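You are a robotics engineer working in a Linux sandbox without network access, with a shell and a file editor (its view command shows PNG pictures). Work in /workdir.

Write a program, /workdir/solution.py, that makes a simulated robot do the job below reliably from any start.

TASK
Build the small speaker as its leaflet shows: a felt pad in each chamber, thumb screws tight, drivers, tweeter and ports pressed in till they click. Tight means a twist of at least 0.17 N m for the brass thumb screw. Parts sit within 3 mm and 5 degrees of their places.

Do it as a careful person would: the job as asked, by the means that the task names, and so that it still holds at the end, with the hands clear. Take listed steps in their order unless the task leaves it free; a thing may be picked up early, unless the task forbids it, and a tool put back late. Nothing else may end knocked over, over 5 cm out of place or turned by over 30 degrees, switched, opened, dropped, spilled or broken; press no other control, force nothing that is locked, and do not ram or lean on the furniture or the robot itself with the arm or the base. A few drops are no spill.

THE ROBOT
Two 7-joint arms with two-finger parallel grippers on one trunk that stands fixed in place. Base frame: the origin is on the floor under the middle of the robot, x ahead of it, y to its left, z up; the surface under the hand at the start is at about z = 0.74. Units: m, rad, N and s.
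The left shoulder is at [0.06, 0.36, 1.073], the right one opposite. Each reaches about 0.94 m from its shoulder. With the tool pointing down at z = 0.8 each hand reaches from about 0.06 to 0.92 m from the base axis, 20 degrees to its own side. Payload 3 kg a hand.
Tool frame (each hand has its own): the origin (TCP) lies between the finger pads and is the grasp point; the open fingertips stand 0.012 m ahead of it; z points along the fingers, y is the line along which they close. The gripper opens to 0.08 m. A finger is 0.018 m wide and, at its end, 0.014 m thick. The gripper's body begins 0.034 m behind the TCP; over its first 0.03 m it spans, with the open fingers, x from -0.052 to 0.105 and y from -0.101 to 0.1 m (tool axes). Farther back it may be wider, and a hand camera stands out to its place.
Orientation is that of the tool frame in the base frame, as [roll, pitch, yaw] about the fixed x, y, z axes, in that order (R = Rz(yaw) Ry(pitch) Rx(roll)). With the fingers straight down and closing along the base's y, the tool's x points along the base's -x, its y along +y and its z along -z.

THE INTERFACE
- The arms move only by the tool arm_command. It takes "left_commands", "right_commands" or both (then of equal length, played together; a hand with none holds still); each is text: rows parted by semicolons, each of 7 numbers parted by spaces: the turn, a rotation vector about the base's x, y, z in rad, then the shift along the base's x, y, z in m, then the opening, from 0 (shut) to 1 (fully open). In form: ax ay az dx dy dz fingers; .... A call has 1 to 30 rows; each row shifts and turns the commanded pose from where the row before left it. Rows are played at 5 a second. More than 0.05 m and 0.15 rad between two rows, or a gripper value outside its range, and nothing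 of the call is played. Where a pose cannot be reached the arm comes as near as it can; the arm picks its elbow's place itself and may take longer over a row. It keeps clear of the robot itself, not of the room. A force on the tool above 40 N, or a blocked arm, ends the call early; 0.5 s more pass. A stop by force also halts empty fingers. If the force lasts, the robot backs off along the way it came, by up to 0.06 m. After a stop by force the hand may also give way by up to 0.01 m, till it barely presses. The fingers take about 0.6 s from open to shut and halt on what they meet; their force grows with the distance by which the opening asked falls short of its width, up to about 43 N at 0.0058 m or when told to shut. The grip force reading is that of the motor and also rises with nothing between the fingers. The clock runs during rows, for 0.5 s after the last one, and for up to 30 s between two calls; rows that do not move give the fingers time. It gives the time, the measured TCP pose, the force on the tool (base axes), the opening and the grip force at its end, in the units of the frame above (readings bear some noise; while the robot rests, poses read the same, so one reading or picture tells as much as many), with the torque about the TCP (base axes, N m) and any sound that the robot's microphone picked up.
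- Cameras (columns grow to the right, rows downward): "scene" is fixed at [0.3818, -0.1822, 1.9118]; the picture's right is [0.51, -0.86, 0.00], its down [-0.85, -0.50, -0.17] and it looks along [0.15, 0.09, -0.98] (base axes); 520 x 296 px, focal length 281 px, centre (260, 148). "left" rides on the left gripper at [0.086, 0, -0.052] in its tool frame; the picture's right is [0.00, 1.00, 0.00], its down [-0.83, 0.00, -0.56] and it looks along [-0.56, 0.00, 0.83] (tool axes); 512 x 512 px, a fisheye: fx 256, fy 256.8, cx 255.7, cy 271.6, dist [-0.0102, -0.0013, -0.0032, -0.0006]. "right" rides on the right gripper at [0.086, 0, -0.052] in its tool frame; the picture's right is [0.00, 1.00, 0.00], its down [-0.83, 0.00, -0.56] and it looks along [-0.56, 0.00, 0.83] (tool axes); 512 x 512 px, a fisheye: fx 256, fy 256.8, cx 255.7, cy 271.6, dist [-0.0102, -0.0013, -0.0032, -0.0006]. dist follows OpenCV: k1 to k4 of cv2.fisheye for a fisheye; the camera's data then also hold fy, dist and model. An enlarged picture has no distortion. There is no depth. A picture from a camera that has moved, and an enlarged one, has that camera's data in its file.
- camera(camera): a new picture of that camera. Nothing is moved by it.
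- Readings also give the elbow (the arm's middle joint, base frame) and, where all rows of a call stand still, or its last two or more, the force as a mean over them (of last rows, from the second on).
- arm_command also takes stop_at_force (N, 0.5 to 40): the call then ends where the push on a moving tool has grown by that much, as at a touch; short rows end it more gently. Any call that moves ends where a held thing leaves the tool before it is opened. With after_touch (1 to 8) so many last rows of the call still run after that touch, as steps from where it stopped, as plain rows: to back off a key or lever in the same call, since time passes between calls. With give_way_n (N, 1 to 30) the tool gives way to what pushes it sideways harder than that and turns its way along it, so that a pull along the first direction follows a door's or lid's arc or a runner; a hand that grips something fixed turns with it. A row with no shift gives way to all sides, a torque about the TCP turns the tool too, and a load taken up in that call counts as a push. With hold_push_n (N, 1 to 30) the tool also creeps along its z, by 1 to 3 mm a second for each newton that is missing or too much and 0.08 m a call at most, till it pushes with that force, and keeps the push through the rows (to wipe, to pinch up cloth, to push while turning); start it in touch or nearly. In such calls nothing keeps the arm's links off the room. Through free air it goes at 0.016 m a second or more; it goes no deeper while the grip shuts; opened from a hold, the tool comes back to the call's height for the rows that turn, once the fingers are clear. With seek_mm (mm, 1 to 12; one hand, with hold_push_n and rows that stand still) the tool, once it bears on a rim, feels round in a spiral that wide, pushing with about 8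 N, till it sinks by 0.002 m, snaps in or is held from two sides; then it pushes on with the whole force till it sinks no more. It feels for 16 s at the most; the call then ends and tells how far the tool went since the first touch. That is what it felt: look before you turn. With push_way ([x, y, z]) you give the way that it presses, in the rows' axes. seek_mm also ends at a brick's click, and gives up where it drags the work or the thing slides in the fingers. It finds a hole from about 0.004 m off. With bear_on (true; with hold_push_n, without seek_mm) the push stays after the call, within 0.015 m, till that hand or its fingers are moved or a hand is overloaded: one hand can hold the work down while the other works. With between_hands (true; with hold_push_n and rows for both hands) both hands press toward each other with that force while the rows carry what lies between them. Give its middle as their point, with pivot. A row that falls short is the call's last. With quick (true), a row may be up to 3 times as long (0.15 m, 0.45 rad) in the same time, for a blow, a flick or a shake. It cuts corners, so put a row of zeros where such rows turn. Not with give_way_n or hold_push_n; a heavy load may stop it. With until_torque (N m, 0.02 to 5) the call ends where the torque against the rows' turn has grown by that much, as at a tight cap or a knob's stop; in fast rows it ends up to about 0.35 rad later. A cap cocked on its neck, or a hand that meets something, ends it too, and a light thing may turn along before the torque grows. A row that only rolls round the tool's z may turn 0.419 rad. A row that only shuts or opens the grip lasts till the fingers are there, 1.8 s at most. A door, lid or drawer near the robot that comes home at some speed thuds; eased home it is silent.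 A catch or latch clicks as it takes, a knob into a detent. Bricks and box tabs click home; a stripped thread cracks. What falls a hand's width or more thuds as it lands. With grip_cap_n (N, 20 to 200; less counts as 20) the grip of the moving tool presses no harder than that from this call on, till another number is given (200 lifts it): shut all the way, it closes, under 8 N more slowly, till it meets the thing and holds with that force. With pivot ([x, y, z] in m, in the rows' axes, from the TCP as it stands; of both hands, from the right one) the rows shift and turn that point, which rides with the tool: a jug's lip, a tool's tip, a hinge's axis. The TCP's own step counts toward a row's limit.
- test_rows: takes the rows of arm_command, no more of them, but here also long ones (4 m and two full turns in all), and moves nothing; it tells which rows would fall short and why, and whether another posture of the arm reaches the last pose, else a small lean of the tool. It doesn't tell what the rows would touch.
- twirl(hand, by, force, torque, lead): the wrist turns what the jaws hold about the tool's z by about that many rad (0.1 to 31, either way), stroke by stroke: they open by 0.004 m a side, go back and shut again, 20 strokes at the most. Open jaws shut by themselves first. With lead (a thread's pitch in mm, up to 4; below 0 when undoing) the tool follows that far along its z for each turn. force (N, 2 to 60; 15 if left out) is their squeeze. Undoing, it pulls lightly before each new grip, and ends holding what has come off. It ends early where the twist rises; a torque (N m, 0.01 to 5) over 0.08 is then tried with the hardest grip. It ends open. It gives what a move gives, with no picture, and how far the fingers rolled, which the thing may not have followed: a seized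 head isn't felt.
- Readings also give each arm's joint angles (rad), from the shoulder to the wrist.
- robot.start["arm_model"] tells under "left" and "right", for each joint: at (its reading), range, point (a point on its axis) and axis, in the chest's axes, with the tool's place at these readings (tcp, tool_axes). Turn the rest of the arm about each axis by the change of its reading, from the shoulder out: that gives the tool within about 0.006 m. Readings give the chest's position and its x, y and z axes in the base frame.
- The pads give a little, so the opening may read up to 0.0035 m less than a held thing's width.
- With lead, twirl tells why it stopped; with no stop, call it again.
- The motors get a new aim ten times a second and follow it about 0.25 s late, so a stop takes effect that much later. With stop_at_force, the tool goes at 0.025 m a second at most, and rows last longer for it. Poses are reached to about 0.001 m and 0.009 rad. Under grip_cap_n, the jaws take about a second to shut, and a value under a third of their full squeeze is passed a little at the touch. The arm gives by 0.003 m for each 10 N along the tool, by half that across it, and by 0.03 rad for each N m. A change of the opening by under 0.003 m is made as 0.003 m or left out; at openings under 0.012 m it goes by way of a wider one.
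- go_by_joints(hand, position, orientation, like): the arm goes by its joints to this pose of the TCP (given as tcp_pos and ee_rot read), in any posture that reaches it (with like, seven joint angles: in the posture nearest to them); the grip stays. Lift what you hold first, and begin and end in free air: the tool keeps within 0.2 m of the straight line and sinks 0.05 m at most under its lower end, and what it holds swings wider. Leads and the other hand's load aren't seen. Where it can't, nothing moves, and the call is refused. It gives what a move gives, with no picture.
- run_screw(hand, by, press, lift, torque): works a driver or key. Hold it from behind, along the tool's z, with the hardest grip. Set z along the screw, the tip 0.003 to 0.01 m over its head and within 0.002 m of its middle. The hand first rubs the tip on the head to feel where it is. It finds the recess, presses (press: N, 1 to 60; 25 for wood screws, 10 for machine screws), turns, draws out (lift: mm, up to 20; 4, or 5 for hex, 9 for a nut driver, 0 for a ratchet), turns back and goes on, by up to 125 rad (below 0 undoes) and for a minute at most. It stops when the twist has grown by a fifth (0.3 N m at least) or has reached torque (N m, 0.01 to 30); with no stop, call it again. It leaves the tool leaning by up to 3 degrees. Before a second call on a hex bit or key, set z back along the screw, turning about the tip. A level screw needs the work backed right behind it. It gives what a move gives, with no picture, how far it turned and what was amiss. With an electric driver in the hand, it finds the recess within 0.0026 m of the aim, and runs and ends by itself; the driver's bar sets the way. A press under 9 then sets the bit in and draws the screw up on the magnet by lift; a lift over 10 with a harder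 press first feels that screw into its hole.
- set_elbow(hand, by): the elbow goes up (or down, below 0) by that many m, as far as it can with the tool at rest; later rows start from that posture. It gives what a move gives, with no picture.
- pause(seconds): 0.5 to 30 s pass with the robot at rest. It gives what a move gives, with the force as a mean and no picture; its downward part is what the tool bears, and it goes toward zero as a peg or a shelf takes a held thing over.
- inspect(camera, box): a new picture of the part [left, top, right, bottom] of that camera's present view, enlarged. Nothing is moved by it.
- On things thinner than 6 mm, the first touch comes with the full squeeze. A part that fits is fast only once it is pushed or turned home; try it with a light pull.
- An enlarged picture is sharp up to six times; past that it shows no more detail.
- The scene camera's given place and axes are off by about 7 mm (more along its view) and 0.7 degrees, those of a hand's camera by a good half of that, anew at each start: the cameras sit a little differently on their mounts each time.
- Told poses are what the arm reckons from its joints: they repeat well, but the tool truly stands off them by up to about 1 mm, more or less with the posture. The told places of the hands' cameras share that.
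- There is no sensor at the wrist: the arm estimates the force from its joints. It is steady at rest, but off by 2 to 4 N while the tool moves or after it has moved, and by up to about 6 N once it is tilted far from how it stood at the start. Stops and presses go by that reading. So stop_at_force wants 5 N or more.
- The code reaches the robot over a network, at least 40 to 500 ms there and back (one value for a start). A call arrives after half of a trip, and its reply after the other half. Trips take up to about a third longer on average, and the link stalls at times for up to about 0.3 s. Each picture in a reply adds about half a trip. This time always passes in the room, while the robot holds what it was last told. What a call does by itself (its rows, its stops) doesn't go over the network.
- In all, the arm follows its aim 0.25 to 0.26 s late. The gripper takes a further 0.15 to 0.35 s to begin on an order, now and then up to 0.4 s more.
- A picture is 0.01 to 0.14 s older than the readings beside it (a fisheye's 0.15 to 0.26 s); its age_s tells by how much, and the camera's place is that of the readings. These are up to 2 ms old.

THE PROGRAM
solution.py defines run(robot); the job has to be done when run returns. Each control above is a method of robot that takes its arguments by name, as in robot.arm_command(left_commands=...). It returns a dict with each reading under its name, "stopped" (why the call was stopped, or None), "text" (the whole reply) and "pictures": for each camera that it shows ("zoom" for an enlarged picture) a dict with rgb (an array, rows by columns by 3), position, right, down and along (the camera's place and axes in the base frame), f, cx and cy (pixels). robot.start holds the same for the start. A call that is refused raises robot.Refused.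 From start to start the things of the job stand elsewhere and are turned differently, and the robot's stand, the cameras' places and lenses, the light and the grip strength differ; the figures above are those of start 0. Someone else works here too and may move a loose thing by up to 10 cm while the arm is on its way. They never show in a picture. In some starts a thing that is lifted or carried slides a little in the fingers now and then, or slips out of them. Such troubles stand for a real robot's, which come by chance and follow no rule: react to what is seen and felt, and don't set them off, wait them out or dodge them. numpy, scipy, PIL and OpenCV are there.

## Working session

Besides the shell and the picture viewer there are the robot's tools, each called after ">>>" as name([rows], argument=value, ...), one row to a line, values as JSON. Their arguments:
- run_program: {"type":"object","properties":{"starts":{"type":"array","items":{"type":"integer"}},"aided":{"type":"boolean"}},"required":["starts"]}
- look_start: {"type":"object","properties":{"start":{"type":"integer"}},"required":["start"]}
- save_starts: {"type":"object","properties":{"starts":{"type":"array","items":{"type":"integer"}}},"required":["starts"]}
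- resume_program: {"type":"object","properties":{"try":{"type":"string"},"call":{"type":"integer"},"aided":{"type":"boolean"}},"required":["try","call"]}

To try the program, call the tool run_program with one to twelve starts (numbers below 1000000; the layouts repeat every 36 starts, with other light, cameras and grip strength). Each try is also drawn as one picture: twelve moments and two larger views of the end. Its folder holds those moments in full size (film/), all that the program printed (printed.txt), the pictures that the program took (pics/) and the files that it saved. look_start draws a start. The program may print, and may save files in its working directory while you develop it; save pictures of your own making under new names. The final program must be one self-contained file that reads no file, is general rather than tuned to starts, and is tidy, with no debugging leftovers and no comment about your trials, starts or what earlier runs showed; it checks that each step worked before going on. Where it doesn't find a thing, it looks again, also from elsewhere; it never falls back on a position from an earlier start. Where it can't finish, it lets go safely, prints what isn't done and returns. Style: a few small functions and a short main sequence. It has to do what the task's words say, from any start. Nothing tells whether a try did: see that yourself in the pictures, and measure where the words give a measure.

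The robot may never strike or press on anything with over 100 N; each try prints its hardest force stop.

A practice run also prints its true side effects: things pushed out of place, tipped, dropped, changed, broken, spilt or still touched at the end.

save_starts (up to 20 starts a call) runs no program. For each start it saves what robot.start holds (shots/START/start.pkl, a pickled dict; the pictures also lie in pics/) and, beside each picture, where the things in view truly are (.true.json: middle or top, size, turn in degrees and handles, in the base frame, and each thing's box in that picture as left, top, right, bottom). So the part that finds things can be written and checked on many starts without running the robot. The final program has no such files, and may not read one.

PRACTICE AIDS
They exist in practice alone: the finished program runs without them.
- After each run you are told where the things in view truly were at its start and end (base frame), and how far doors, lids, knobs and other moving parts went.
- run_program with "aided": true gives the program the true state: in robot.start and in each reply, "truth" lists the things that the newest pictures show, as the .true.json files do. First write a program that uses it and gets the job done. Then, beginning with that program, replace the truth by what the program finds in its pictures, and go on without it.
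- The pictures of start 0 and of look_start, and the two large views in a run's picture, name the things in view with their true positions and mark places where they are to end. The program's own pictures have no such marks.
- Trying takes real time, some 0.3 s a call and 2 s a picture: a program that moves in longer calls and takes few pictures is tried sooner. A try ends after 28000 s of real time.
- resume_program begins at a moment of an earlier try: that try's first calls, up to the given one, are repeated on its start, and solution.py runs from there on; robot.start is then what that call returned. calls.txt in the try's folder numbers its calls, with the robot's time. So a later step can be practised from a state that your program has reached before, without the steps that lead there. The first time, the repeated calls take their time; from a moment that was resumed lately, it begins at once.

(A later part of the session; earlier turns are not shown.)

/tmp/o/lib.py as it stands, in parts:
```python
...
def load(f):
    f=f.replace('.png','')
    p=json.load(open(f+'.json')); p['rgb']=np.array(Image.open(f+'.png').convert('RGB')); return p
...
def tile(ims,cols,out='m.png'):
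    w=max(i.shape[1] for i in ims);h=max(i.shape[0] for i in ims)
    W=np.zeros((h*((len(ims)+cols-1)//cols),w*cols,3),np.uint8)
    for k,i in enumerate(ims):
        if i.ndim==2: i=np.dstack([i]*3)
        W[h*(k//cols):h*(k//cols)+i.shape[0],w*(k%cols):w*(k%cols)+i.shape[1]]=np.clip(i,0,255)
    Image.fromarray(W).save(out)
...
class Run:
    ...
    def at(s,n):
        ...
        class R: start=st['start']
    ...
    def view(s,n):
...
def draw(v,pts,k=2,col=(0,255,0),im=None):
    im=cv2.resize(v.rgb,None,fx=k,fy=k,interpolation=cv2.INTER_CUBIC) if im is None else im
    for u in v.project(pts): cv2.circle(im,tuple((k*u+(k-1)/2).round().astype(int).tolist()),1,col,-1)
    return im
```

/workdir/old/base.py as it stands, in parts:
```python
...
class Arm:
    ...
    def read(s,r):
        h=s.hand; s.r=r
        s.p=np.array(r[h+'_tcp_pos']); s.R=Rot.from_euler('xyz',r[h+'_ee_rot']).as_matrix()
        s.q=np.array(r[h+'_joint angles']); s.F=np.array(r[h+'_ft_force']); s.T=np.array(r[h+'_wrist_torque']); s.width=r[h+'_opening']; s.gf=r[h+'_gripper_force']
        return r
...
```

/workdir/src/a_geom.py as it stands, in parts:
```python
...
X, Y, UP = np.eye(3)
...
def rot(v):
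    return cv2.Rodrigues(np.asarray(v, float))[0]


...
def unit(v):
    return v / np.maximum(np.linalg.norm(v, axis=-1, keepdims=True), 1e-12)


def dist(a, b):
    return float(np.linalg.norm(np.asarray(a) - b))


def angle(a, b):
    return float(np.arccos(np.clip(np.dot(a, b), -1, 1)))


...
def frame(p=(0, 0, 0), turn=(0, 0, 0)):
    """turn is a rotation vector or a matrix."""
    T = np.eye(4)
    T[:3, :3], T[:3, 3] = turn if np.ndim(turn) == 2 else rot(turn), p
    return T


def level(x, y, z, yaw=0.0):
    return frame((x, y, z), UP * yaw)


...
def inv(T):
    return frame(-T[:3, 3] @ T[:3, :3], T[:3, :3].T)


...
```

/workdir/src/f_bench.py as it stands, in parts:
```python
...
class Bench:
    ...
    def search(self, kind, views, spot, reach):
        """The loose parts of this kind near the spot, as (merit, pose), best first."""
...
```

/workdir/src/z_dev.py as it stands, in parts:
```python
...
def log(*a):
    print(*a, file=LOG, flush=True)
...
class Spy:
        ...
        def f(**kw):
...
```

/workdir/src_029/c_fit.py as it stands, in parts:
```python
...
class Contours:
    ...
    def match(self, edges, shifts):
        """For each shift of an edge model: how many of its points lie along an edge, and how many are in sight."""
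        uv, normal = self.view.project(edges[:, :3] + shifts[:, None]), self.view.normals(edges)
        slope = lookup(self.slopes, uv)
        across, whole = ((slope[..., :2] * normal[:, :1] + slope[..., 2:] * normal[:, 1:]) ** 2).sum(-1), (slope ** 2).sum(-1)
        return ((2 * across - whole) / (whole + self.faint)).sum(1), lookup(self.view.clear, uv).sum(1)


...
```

```bash
cd /workdir; ls start0/pics shots/0 shots/0/pics; python3 - <<'E'
import json
d=json.load(open('/workdir/shots/0/pics/000_scene.true.json'))
print(type(d), d.keys() if isinstance(d,dict) else len(d))
L=d if isinstance(d,list) else d['things']
for t in L:
    if 'felt' in t['name'] or 'cabinet' in t['name'] or 'place' in str(t): print(t)
if isinstance(d,dict):
    for k in d:
        if k!='things': print(k,str(d[k])[:1500])
E
for s in 18 19 20 21 22 23 24 25 26 27 28 29; do echo -n "$s snaps: "; grep -c "snap" runs/029_start$s/log.txt; done | tr '\n' ';'; grep -h "snap" runs/029_start*/log.txt | grep -o "{[^}]*}" | sort | uniq -c
```

```text
shots/0:
pics
start.pkl

shots/0/pics:
000_left.json
000_left.png
000_left.true.json
000_right.json
000_right.png
000_right.true.json
000_scene.json
000_scene.png
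000_scene.true.json

start0/pics:
000_left.json
000_left.png
000_right.json
000_right.png
000_scene.json
000_scene.png
<class 'dict'> dict_keys(['time_s', 'things'])
{'name': 'small speaker cabinet', 'centre': [0.639, 0.006, 0.79], 'size': [0.32, 0.14, 0.1], 'yaw': -92.0, 'tilt': 0, 'foot_top_z': [0.74, 0.84], 'box': [210, 83, 295, 155]}
{'name': 'felt pad', 'centre': [0.454, 0.089, 0.75], 'size': [0.054, 0.054, 0.02], 'yaw': -33.0, 'tilt': 0, 'foot_top_z': [0.74, 0.76], 'box': [207, 142, 221, 155]}
{'name': 'felt pad', 'centre': [0.805, 0.197, 0.75], 'size': [0.054, 0.054, 0.02], 'yaw': -65.0, 'tilt': 0, 'foot_top_z': [0.74, 0.76]}
{'name': 'felt pad', 'centre': [0.931, 0.337, 0.75], 'size': [0.054, 0.054, 0.02], 'yaw': 17.0, 'tilt': 0, 'foot_top_z': [0.74, 0.76], 'box': [216, 27, 228, 40]}
time_s 0.0
18 snaps: 5;19 snaps: 0;20 snaps: 0;21 snaps: 5;22 snaps: 5;23 snaps: 5;24 snaps: 5;25 snaps: 5;26 snaps: 5;27 snaps: 5;28 snaps: 5;29 snaps: 5;      2 {'hold_push_n': 12}
     45 {'hold_push_n': 22}
      3 {'hold_push_n': 30}
```

View /workdir/start0/pics/000_scene.png

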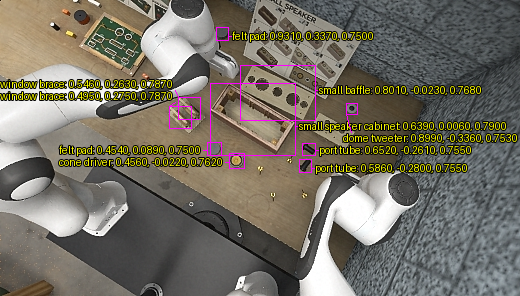

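```bash
cd /workdir; ls *.png *.md *.txt 2>/dev/null | head -40; ls runs | head -12; ls runs/001*/pics runs/002*/pics 2>/dev/null | head -50
```

```text
m.png
m1.png
m2.png
m3.png
o1.txt
o2.txt
002_start0
003_start0
004_start0
005_start0
005_start1
005_start2
005_start3
005_start7
005_start9
006_start2
007_start2
008_start2
runs/002_start0/pics:
000_left.json
000_left.png
000_right.json
000_right.png
000_scene.json
000_scene.png
002_left.json
002_left.png
004_left.json
004_left.png
005_zoom.json
005_zoom.png
006_zoom.json
006_zoom.png
```

```bash
cd /workdir; python3 - <<'E'
from lib import *
ims=[np.array(Image.open(f'runs/002_start0/pics/{n}.png').convert('RGB')) for n in ('005_zoom','006_zoom')]
print([i.shape for i in ims]); tile(ims,2)
E
```

```text
[(512, 512, 3), (296, 520, 3)]
```

View /workdir/m.png

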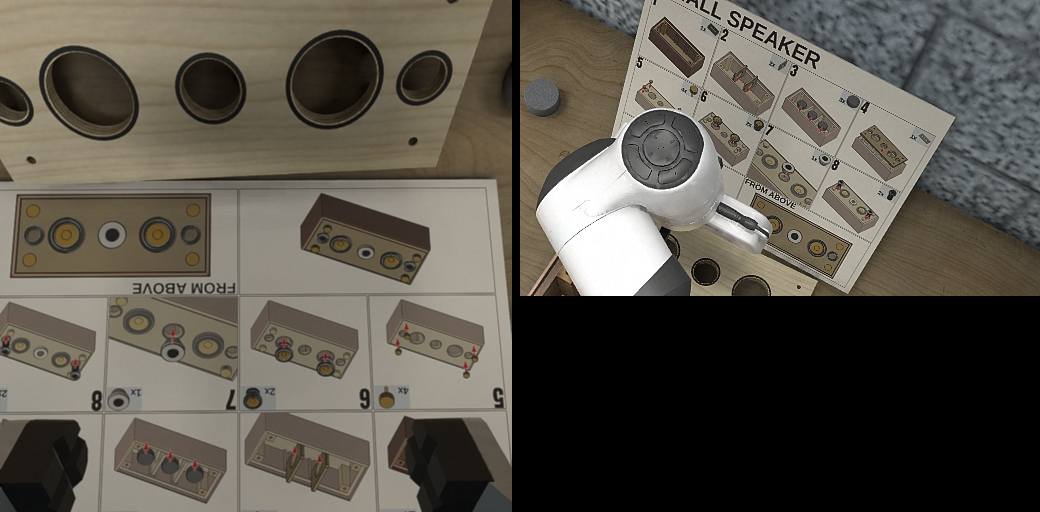

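```bash
cd /workdir; python3 - <<'E'
from lib import *
im=np.array(Image.open('runs/002_start0/pics/005_zoom.png').convert('RGB'))
c=im[405:512,100:375][::-1,::-1]
Image.fromarray(cv2.resize(c,None,fx=5,fy=5,interpolation=cv2.INTER_CUBIC)).save('m.png')
E
```

```text
(no output)
```

View /workdir/m.png

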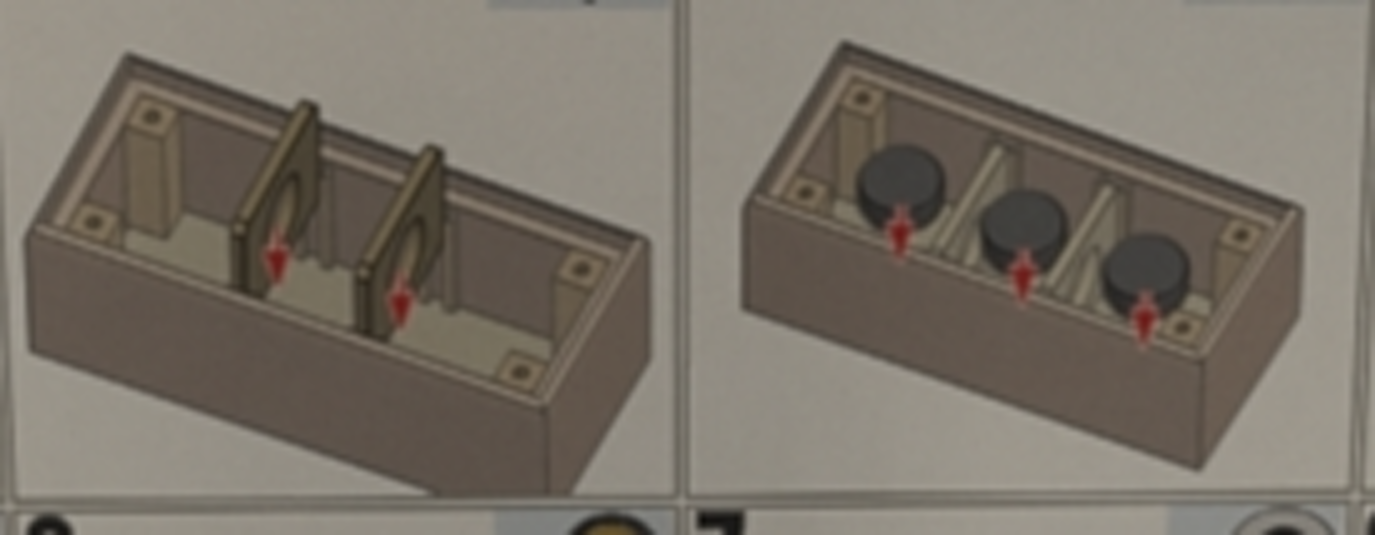

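```bash
cd /workdir; cat > t96.py <<'E'
from lib import *
out=[]
for d in sorted(glob.glob('runs/02[2-8]_start*')):
    if not os.path.exists(d+'/truths.pkl') or not os.path.exists(d+'/log.txt'): continue
    TT=pickle.load(open(d+'/truths.pkl','rb')); log=open(d+'/log.txt').read().split('\n')
    kind=None; n=0; rel=None
    for i,l in enumerate(log):
        if m:=re.match(r'> fetch ===== ([a-z ]+) \(',l): kind=m[1]
        if m:=re.match(r'  #(\d+)',l): n=int(m[1])
        if kind!='felt pad': continue
        if l.startswith('< lower'):
            pl=[x for x in log[:i] if 'rot[' in x][-1]; e=eval(re.search(r'rot(\[[^]]*\])',pl)[1]); p=eval(re.search(r' p(\[[^]]*\])',pl)[1])
            rel=frame(p,Rotation.from_euler('xyz',e).as_matrix())
        if l.startswith('< finished') and 'True' in l and TT.get(n):
            cab=[t for t in TT[n] if 'cabinet' in t['name'] and 'speaker' in t['name']]
            if not cab or rel is None: continue
            C=level(*cab[0]['centre'],np.radians(cab[0]['yaw']))
            fs=[t for t in TT[n] if t['name']=='felt pad']; f=min(fs,key=lambda t:dist(t['centre'][:2],rel[:2,3]))
            q=at(inv(C),f['centre']); nom=min((-.085,0,.085),key=lambda x:abs(x-q[0])); e=np.array([q[0]-nom,q[1],0]); ew=C[:3,:3]@e
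            ax=unit(rel[:3,0]*[1,1,0]); ay=np.cross(UP,ax); t=np.array(f['centre'])-rel[:3,3]
            out.append((np.linalg.norm(e)*1000,ew@ax*1000,ew@ay*1000,t@ax*1000,t@ay*1000,rel[2,3],np.degrees(angle(rel[:3,2],-UP)),f['tilt'],nom))
o=np.array(out); print(len(o)); print(o.round(1)[np.argsort(-o[:,0])][:14]); print('median',np.median(o,0).round(2)); print('std',o.std(0).round(2)); print((o[:,0]>3).mean(), np.percentile(o[:,5],[0,25,50,75,100]))
E
python3 t96.py
```

```text
71
[[ 8.2 -2.2 -7.9  0.1 -0.2  0.8  0.3  0.  -0.1]
 [ 7.   0.   7.  -5.4  0.3  0.8  0.8  0.   0. ]
 [ 6.3 -6.2  1.2 -3.8 -0.7  0.8  0.4  0.   0.1]
 [ 5.7 -5.2 -2.2 -1.7  0.   0.8  0.3  0.  -0.1]
 [ 5.6 -5.   2.6 -5.  -0.1  0.8  9.8  0.   0.1]
 [ 5.6  5.2 -1.9  3.1  0.   0.8 10.   0.   0.1]
 [ 5.4 -5.4 -0.2 -7.6 -0.3  0.8  0.4  0.  -0.1]
 [ 5.   5.   0.   3.7  0.   0.8  0.3  0.   0. ]
 [ 4.4 -3.8 -2.3 -4.9  0.4  0.8 10.2  0.   0.1]
 [ 4.2  4.2 -0.2  6.   0.9  0.8  0.6  0.   0. ]
 [ 4.2  4.   1.3  5.6  0.7  0.8  0.4  0.  -0.1]
 [ 4.  -4.  -0.3 -5.  -0.5  0.9 10.4  0.   0.1]
 [ 4.  -2.6  3.  -0.5  1.6  0.8  9.9  0.   0. ]
 [ 3.9  2.7  2.9  4.1  0.7  0.8 30.   0.   0.1]]
median [ 2.34 -1.   -0.38 -0.47  0.04  0.84  0.43  0.    0.  ]
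std [1.58 2.35 2.01 3.32 0.74 0.   7.45 0.   0.07]
0.38028169014084506 [0.8359 0.8395 0.8404 0.8416 0.8571]
```

```bash
cd /workdir; cat > t96.py <<'E'
from lib import *
out=[];meta=[]
def pose(pl): 
    e=eval(re.search(r'rot(\[[^]]*\])',pl)[1]); p=eval(re.search(r' p(\[[^]]*\])',pl)[1]); return frame(p,Rotation.from_euler('xyz',e).as_matrix())
for d in sorted(glob.glob('runs/02[2-8]_start*')):
    if not os.path.exists(d+'/truths.pkl') or not os.path.exists(d+'/log.txt'): continue
    TT=pickle.load(open(d+'/truths.pkl','rb')); log=open(d+'/log.txt').read().split('\n')
    kind=None; n=0; rel=None; inh=None
    for i,l in enumerate(log):
        if m:=re.match(r'> fetch ===== ([a-z ]+) \(',l): kind=m[1]; inh=None
        if m:=re.match(r'  #(\d+)',l): n=int(m[1])
        if kind!='felt pad': continue
        if 'rot[' in l: cur=pose(l)
        if m:=re.match(r'< grasp \S+ held \[(.*?)\] z \[(.*?)\]',l): held=np.array(m[1].split(),float)-0.01*np.array(m[2].split(),float)
        if (m:=re.match(r'< sight \S+ True .*\[err \[(.*?)\]',l)) and TT.get(n):
            fs=[t for t in TT[n] if t['name']=='felt pad']
            if fs:
                f=min(fs,key=lambda t:dist(t['centre'],cur[:3,3])); inh=at(inv(cur),f['centre']); tl=f['tilt']; cerr=np.array(m[1].split(),float); sn=n
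        if l.startswith('< lower'): rel=cur
        if l.startswith('< finished') and 'True' in l and TT.get(n) and inh is not None and np.linalg.norm(inh)<0.03:
            cab=[t for t in TT[n] if 'cabinet' in t['name'] and 'speaker' in t['name']]
            if not cab or rel is None: continue
            C=level(*cab[0]['centre'],np.radians(cab[0]['yaw']))
            fs=[t for t in TT[n] if t['name']=='felt pad']; f=min(fs,key=lambda t:dist(t['centre'][:2],rel[:2,3]))
            q=at(inv(C),f['centre']); nom=min((-.085,0,.085),key=lambda x:abs(x-q[0])); e=np.array([q[0]-nom,q[1],0]); ew=C[:3,:3]@e
            ax=unit(rel[:3,0]*[1,1,0]); ay=np.cross(UP,ax); t=np.array(f['centre'])-at(rel,inh)
            out.append((np.linalg.norm(e)*1000,ew@ax*1000,ew@ay*1000,t@ax*1000,t@ay*1000,*(inh-held)*1000,cerr@ax,cerr@ay,np.degrees(angle(rel[:3,2],-UP)),tl)); meta.append((d[5:],sn))
o=np.array(out); print(len(o),'err ex ey | drop x y | inhand-held xyz | cab err x y | lean tilt')
for k in np.argsort(-o[:,0])[:24]: print(o[k].round(1),meta[k])
print('median',np.median(o,0).round(2)); print('std',o.std(0).round(2))
pickle.dump((o,meta),open('felt.pkl','wb'))
E
python3 t96.py
```

```text
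71 err ex ey | drop x y | inhand-held xyz | cab err x y | lean tilt
[ 8.2 -2.2 -7.9 -0.4 -0.8 -0.9 -0.4  0.  -0.7 -8.1  0.3  0. ] ('025_start48', 275)
[ 7.   0.   7.   0.2  0.7 -6.1  1.   0.1  6.2  7.6  0.8  0. ] ('025_start48', 234)
[ 6.3 -6.2  1.2  0.4 -0.1 -4.6  0.1 -0.7 -1.  -0.3  0.4  0. ] ('024_start14', 154)
[ 5.7 -5.2 -2.2  0.4 -0.3 -3.4  0.6 -2.3  0.7  0.3  0.3  2. ] ('024_start5', 140)
[ 5.6 -5.   2.6  0.7 -0.3 -4.8 -0.7  0.9  0.1  0.2  9.8  0. ] ('025_start49', 143)
[ 5.6  5.2 -1.9  0.7  0.6  2.7  1.  -1.4  0.5 -1.5 10.   0. ] ('025_start47', 149)
[ 5.4 -5.4 -0.2 -0.2 -0.3 -7.2 -1.  -0.4 -1.3 -0.7  0.4  0. ] ('024_start4', 102)
[ 5.   5.   0.   0.2  0.2  3.1  0.4 -0.1  0.1  0.3  0.3  0. ] ('025_start51', 120)
[ 4.4 -3.8 -2.3  0.3  0.6 -4.9  1.4  1.1 -0.7 -1.1 10.2  0. ] ('025_start53', 141)
[ 4.2  4.2 -0.2  0.2  1.   4.9  1.1 -0.4  0.8  0.   0.6  0. ] ('024_start1', 110)
[ 4.2  4.   1.3 -1.5  0.9  6.7 -0.1  0.1 -0.1  0.8  0.4  0. ] ('024_start7', 102)
[ 4.  -4.  -0.3  0.3 -0.4 -4.1  2.2  0.3 -0.8 -0.  10.4  0. ] ('024_start6', 146)
[ 4.  -2.6  3.  -1.4  1.9  0.3 -0.7 -2.3  0.6  0.1  9.9  3. ] ('025_start37', 102)
[ 3.9  2.7  2.9  0.7  1.4  1.5 -0.2 -1.1 -0.1 -0.  30.   3. ] ('025_start36', 141)
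[ 3.8 -2.4 -2.9 -0.4  0.6 -2.9  0.6  0.2 -0.1 -1.2 10.   0. ] ('025_start41', 140)
[ 3.8 -3.7  0.6  0.1 -0.3 -5.1  0.3  0.5 -1.2  0.4  0.4  0. ] ('025_start41', 121)
[ 3.7 -1.  -3.6  0.2 -0.4 -1.4  0.5 -0.3 -0.3 -0.5  0.1  0. ] ('024_start6', 123)
[ 3.7  0.5 -3.6  0.1 -0.6 -0.9  0.4  0.3 -0.4 -1.2  0.3  0. ] ('025_start53', 101)
[ 3.7 -3.2 -1.7  0.2 -0.9 -3.   0.  -0.5 -0.4  0.1  0.2  0. ] ('025_start47', 101)
[ 3.6 -2.9 -2.  -0.2  0.2 -2.9  0.2  0.2 -0.3 -0.8  0.6  0. ] ('025_start52', 147)
[ 3.4 -3.   1.5 -0.1  0.2 -0.9 -0.2 -0.1  0.9 -0.5 20.4  2. ] ('024_start4', 141)
[ 3.2  1.3  2.9  0.2 -0.6  1.7 -1.2  0.8  0.8  0.7  0.4  0. ] ('024_start8', 140)
[ 3.2  3.  -0.9 -0.7 -0.5  1.2 -0.1  0.1  0.2 -0.4  0.1  0. ] ('024_start15', 122)
[ 3.2 -0.6  3.1 -0.7  2.5 -5.5  0.9  0.   5.3  8.   0.3  0. ] ('025_start48', 253)
median [ 2.34 -1.   -0.38  0.08  0.18 -0.93  0.33  0.08  0.1  -0.15  0.43  0.  ]
std [1.58 2.35 2.01 0.56 0.78 2.93 0.82 1.22 1.23 1.76 7.45 0.81]
```

```bash
cd /workdir; cat > t97.py <<'E'
from lib import *
o,meta=pickle.load(open('felt.pkl','rb'))
ims=[]
ks=np.argsort(o[:,5]); ks=[ks[i] for i in (0,1,3,6,20,35,50,60,66,68,69,70)]
for k in ks:
    d,n=meta[k]; R=Run(int(d[:3]),int(d[9:])); R.at(n); v=R.view(n)
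    im=draw(v,at(v.tool,[(0,0,0)]),2)[360:860,260:760].copy()
    cv2.putText(im,f'{o[k,5]:.0f} {o[k,7]:.0f} lean{o[k,10]:.0f}',(5,25),0,0.8,(255,0,0),2); ims.append(cv2.resize(im,(375,375)))
tile(ims,4)
E
python3 t97.py
```

```text
(no output)
```

View /workdir/m.png

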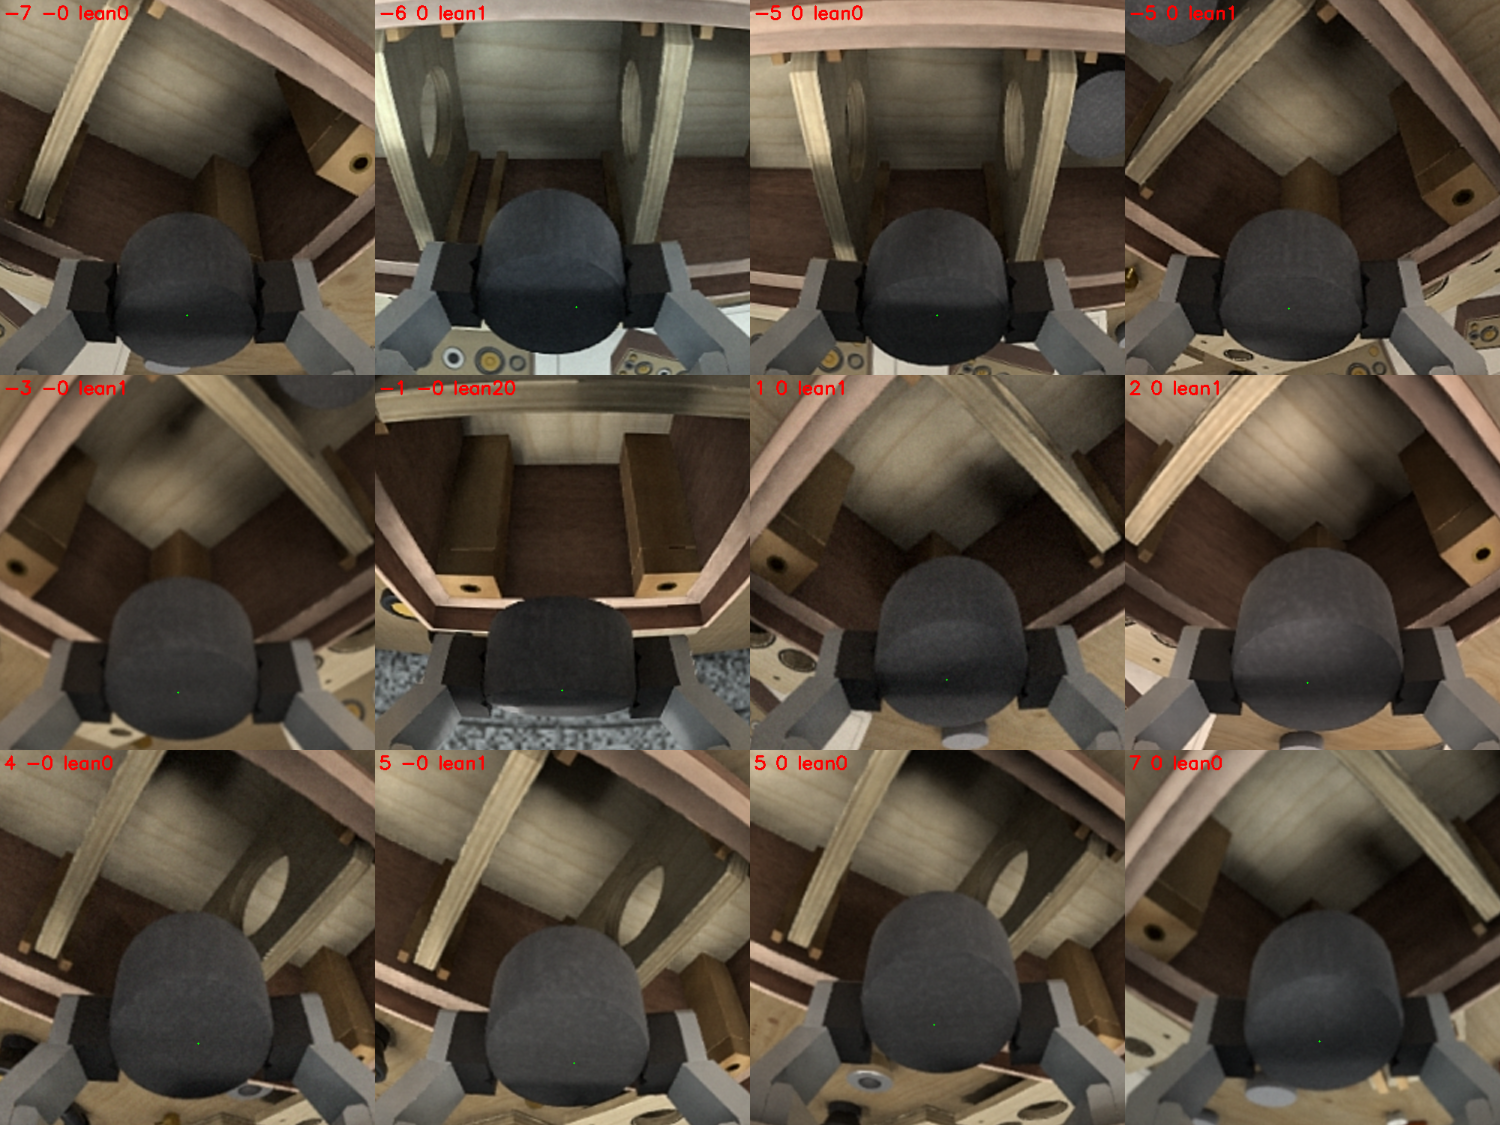

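```bash
cd /workdir && ls src && wc -l src/*.py && cat src/e_arm.py
```

```text
a_geom.py
b_view.py
c_fit.py
d_kinds.py
e_arm.py
f_bench.py
g_move.py
h_look.py
i_carry.py
j_steps.py
z_dev.py
zz_drag.py
zz_felt.py
zz_late.py
zz_late2.py
zz_learn.py
zz_res.py
  138 src/a_geom.py
  100 src/b_view.py
  202 src/c_fit.py
  196 src/d_kinds.py
  238 src/e_arm.py
  155 src/f_bench.py
  144 src/g_move.py
  145 src/h_look.py
  226 src/i_carry.py
  190 src/j_steps.py
  118 src/z_dev.py
   10 src/zz_drag.py
   15 src/zz_felt.py
    3 src/zz_late.py
    5 src/zz_late2.py
    6 src/zz_learn.py
   14 src/zz_res.py
 1905 total
# ---------------------------------------------------------------- the arms

STILL = [np.zeros(6)] * 2
PUSH_DOWN = dict(hold_push_n=8, push_way=[0, 0, -1])


@lru_cache(None)
def hand(jaws):
    """Points on a hand with its jaws this far open, one cloud for each convex piece, fingers first."""
    finger = (((-0.009, 0, -0.006), (0.009, 0.014, 0.012)), ((-0.011, 0.005, -0.02), (0.011, 0.02, -0.006)),
              ((-0.012, 0.012, -0.034), (0.012, 0.026, -0.02)))
    return [(block(low, high, 0.005) + Y * jaws / 2) * [1, side, 1] for low, high in finger for side in (1, -1)] + [
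        block((-0.022, -0.102, -0.05), (0.022, 0.102, -0.034)), block((-0.034, -0.102, -0.1), (0.034, 0.102, -0.05), 0.012),
        block((-0.054, -0.018, -0.1), (-0.03, 0.018, -0.046)), block((0.02, -0.018, -0.1), (0.075, 0.018, -0.06)),
        block((0.073, -0.018, -0.09), (0.11, 0.018, -0.038)),
        np.vstack([circle(z, 0.085, 48) for z in np.linspace(-0.1, -0.3, 9)])]


@lru_cache(None)
def whole_hand(jaws):
    return np.vstack(hand(jaws))


class Chain:
    """The joints of one arm."""
    REST = np.array([0, 0.2, 0, 1.9, 0, 1.0, -0.8])
    PULL = np.array([0.05, 0.05, 0.4, 0.05, 0.15, 0.05, 0.01])

    def __init__(self, start, side):
        model = start['arm_model'][side]
        chest = frame(start['chest position'], np.array(start['chest axes']).T)
        self.zero = np.array(model['at'])
        self.points, self.axes = at(chest, model['point']), unit(np.array(model['axis']) @ chest[:3, :3].T)
        self.tcp = chest @ frame(model['tcp'], np.array(model['tool_axes']).T)
        self.low, self.high = (np.array(model['range']) + [0.12, -0.12]).T
        self.low[3], self.low[6], self.high[6] = 0.65, self.low[6] + 0.28, self.high[6] - 0.28

    def forward(self, q):
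        T, points, axes = np.eye(4), [], []
        for point, axis, turn in zip(self.points, self.axes, q - self.zero):
            points.append(at(T, point))
            axes.append(T[:3, :3] @ axis)
            R = rot(axis * turn)
            T = T @ frame(point - R @ point, R)
        return T @ self.tcp, np.array(points), np.array(axes)

    def stretch(self, goal):
        """The distance from the shoulder to the wrist."""
        x, y, z = at(inv(goal), self.points[0])
        return np.hypot(np.hypot(x, y) - 0.088, z + 0.207)

    def step(self, q, goal, tidy=False):
        """One step of the joints towards the goal, and by how much they missed it.

        It is the least step, as the arm takes it; a tidy one also draws the elbow up and inward."""
        T, points, axes = self.forward(q)
        miss = np.r_[goal[:3, 3] - T[:3, 3], 0.3 * rotvec(goal[:3, :3] @ T[:3, :3].T)]
        J = np.r_[np.cross(axes, T[:3, 3] - points).T, 0.3 * axes.T]
        back = J.T @ np.linalg.inv(J @ J.T + 1e-4 * np.eye(6))
        outward = points[3, 1] - np.clip(points[3, 1], -0.3, 0.3)
        wish = self.PULL * (self.REST - q) - 12 * outward * np.cross(axes, points[3] - points)[:, 1] * (np.arange(7) < 3)
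        dq = back @ miss + tidy * (np.eye(7) - back @ J) @ wish
        return q + dq / max(1, np.abs(dq).max() / 0.4), np.linalg.norm(miss)

    def track(self, q, goal):
        """The posture into which the arm drifts on a straight way to a near goal."""
        for _ in range(4):
            q, _ = self.step(q, goal)
        return q

    def posture(self, goal):
        """The usual posture for a tool pose, and whether that is within easy reach."""
        q = self.REST.copy()
        q[0] = heading(goal[:3, 3] - self.points[0]) * self.axes[0, 2]
        T, _, axes = self.forward(q)
        q[6] += rotvec(goal[:3, :3] @ T[:3, :3].T @ rot(swing(goal[:3, 2], T[:3, 2]))) @ axes[6]
        for k in range(30):
            q, miss = self.step(q, goal, tidy=k < 24)
            q[6] = self.REST[6] + wrap(q[6] - self.REST[6])
            q[:6] = np.clip(q, self.low, self.high)[:6]
        return q, miss < 5e-4 and self.low[6] < q[6] < self.high[6]

    def limbs(self, q):
        """Middles of balls of 0.06 m radius that make up the elbow and the forearm."""
        _, points, axes = self.forward(q)
        elbow, wrist = points[3], points[5]
        return np.array([elbow + 0.06 * axes[3], elbow - 0.06 * axes[3], wrist, wrist + 0.07 * axes[5],
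                         (elbow + 2 * wrist) / 3 + 0.06 * axes[5]])

    def sound(self, q):
        """Whether no joint is at its end, and the upper arm is not twisted over."""
        return abs(q[2]) < 1.2 and (self.low - 0.1 < q).all() and (q < self.high + 0.1).all()

    def turning(self, q, start, goal):
        """The tool's orientation at each share of the way, rolling the way that the wrist can."""
        way = [self.forward(step)[0][:3, :3] for step in np.linspace(q, self.posture(goal)[0], 12)]
        rolled = sum(rotvec(a.T @ b)[2] for a, b in zip(way, way[1:]))
        lean = swing(start[:3, 2], goal[:3, 2])
        roll = rolled + wrap(rotvec((rot(lean) @ start[:3, :3]).T @ goal[:3, :3])[2] - rolled)
        return lambda share: rot(share * lean) @ start[:3, :3] @ rot(UP * share * roll), abs(roll) + np.linalg.norm(lean)


class Arm:
    """One arm. load is the kind of part that it holds, and held that part's pose in the tool's frame."""

    def __init__(self, robot, side):
        self.robot, self.side, self.chain, self.camera = robot, side, Chain(robot.start, side), Camera()
        self.home = tool((0.32, 0.4 if side == 'left' else -0.4, 1.3), PI)
        self.jaws, self.width, self.loose = 0.08, 0, 0.08  # openings: as asked, on the load, and to let it go
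        self.load, self.held, self.let_go_at = None, None, None
        self.note(robot.start)
        self.lens = View(robot.start['pictures'][side], self.camera)
        self.perch = inv(self.T) @ self.lens.told

    def note(self, reply, aim=None):
        """Takes in a reply. aim is the pose that was asked for; it counts if the tool got there."""
        p, euler, self.q, self.opening = (np.array(reply[f'{self.side}_{name}'])
                                          for name in ('tcp_pos', 'ee_rot', 'joint angles', 'opening'))
        self.p = p = p + self.camera.offset
        self.T = frame(p, Rotation.from_euler('xyz', euler).as_matrix())
        self.stopped, self.text = reply['stopped'], reply['text']
        self.off = np.inf if aim is None or self.stopped else max(dist(aim[:3, 3], p), 0.07 * dist(aim[:3, :3], self.T[:3, :3]))
        self.aim = aim if self.off < 0.003 else self.T

    def call(self, control, aim=None, **arguments):
        try:
            self.note(getattr(self.robot, control)(**arguments), aim)
            if self.load and self.jaws + 0.002 < self.opening < self.width - 0.008:  # the jaws may still be shutting
                self.note(self.robot.pause(seconds=1))
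        except self.robot.Refused as why:
            raise Mishap(f'the {self.side} arm refused: {why}')
        if self.load and self.opening < self.jaws + 0.002:
            raise Mishap(f'the {self.drop().name} slipped out')
        if self.load and self.opening < self.width - 0.008:
            self.width = float(self.opening)
            raise Mishap(f'the {self.load.name} has shifted in the fingers')

    def drop(self):
        """Notes that the load is no longer held, and where it was."""
        kind, self.load, self.let_go_at = self.load, None, self.T @ self.held
        return kind

    def play(self, steps, aim=None, **options):
        rows = ';'.join(' '.join(f'{v:.6f}' for v in (*step, self.jaws / 0.08)) for step in steps)
        self.call('arm_command', aim, **{self.side + '_commands': rows}, **options)

    def follow(self, poses, pace=0.035, **options):
        """Moves the tool straight from pose to pose."""
        rows = []
        for a, b in zip([self.aim] + poses, poses):
            step = np.r_[rotvec(b[:3, :3] @ a[:3, :3].T), b[:3, 3] - a[:3, 3]]
            n = int(max(np.linalg.norm(step[3:]) / pace, np.linalg.norm(step[:3]) / 0.14)) + 1
            rows += [(step / n, frame(a[:3, 3] + step[3:] * k / n, rot(step[:3] * k / n) @ a[:3, :3])) for k in range(1, n + 1)]
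        for k in range(0, len(rows), 29):
            steps, aims = zip(*rows[k:k + 29])
            self.play([*steps, np.zeros(6)], aims[-1], **options)
            if self.off > 0.02:
                break

    def move(self, *poses):
        """A move through free air, which has to arrive."""
        self.follow(list(poses))
        if 0.003 <= self.off < 0.02:
            self.follow([poses[-1]])
        if self.off > 0.006:
            raise Mishap(f'the {self.side} arm fell short')

    def feel(self, goal, force=8):
        """A slow move that ends at a touch."""
        self.follow([goal], pace=0.003, stop_at_force=force)

    def set_jaws(self, width):
        self.jaws = width
        self.play(STILL, self.aim)

    def grasp(self, kind, T, grip):
        """Shuts the jaws on the part at T, on felt only part of the way. A grip of width 0 takes any width."""
        self.set_jaws(0.6 * (grip.width or grip.jaws - 0.009) if kind is FELT else 0)
        least = max(self.jaws + 0.002, (grip.width - 0.005) * (kind is not FELT))
        if not least < self.opening < (grip.width or 0.07) + 0.003:
            self.set_jaws(grip.jaws)
            raise Mishap(f'the grip on the {kind.name} failed')
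        self.load, self.held, self.width = kind, inv(self.T) @ T, float(self.opening)
        self.loose = min((grip.width or grip.jaws) + 0.01, 0.08)

    def release(self, more=0.0):
        self.drop()
        self.set_jaws(min(self.loose + more, 0.08))
        if self.opening < self.jaws - 0.004:  # the fingers would stay wedged in what stopped them
            self.set_jaws(float(self.opening) - 0.004)

    def go_by_joints(self, posture):
        """Turns the joints straight to the posture, in steps so small that the way is known."""
        for q in np.linspace(self.q, posture, int(np.abs(posture - self.q).max() / 0.6) + 2)[1:]:
            T = self.chain.forward(q)[0]
            self.call('go_by_joints', hand=self.side, like=q.tolist(), position=T[:3, 3].tolist(),
                      orientation=Rotation.from_matrix(T[:3, :3]).as_euler('xyz').tolist())
            if self.stopped:
                raise Mishap(f'the {self.side} arm was stopped')

    def shape(self):
        """Points on the hand and its load, in the tool's frame."""
        jaws = self.width if self.load else max(self.jaws, float(self.opening))
        return np.vstack([whole_hand(round(jaws, 3))] + ([at(self.held, self.load.points)] if self.load else []))

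    def picture(self, control, name, **arguments):
        """A new view, with the hand blotted out."""
        time.sleep(0.3)
        view = View(getattr(self.robot, control)(camera=self.side, **arguments)['pictures'][name], self.camera)
        if name == self.side:
            view.clear[415:] = 0
        return view.without(*(at(self.T, piece) for piece in hand(round(float(self.opening), 3))[:6]))

    def look(self):
        """A new view, with the load blotted out too."""
        return self.picture('camera', self.side).without(*(self.load.bodies(self.T @ self.held) if self.load else []))

    def zoom(self, kind, T):
        """A view of the part at T, enlarged if it is a small one."""
        if isinstance(kind, Plate):
            return self.picture('camera', self.side)
        self.lens.told = shifted(self.T, -self.camera.offset) @ self.perch
        self.lens.settle()
        uv = self.lens.project(at(T, kind.middle) + (kind.size * 1.3 + 0.01) * np.r_[np.eye(3), -np.eye(3)])
        middle, half = uv.mean(0), max(np.ptp(uv, axis=0).max() / 2, 42)
        return self.picture('inspect', 'zoom', box=np.clip(np.r_[middle - half, middle + half], 0, 512).astype(int).tolist())

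    def check_load(self, ground=0):
        """Sees how the part now sits in the fingers, and tells whether it was made out. The ground hides what is below it."""
        kind, T = self.load, self.T @ self.held
        if kind is FELT:  # squashed out of shape, and with room to spare in its chamber
            return True
        T, merit = kind.in_hand(self.zoom(kind, T), T, self.T, ground)
        if merit > 0.55:
            self.held = inv(self.T) @ T
        return merit > 0.55
```

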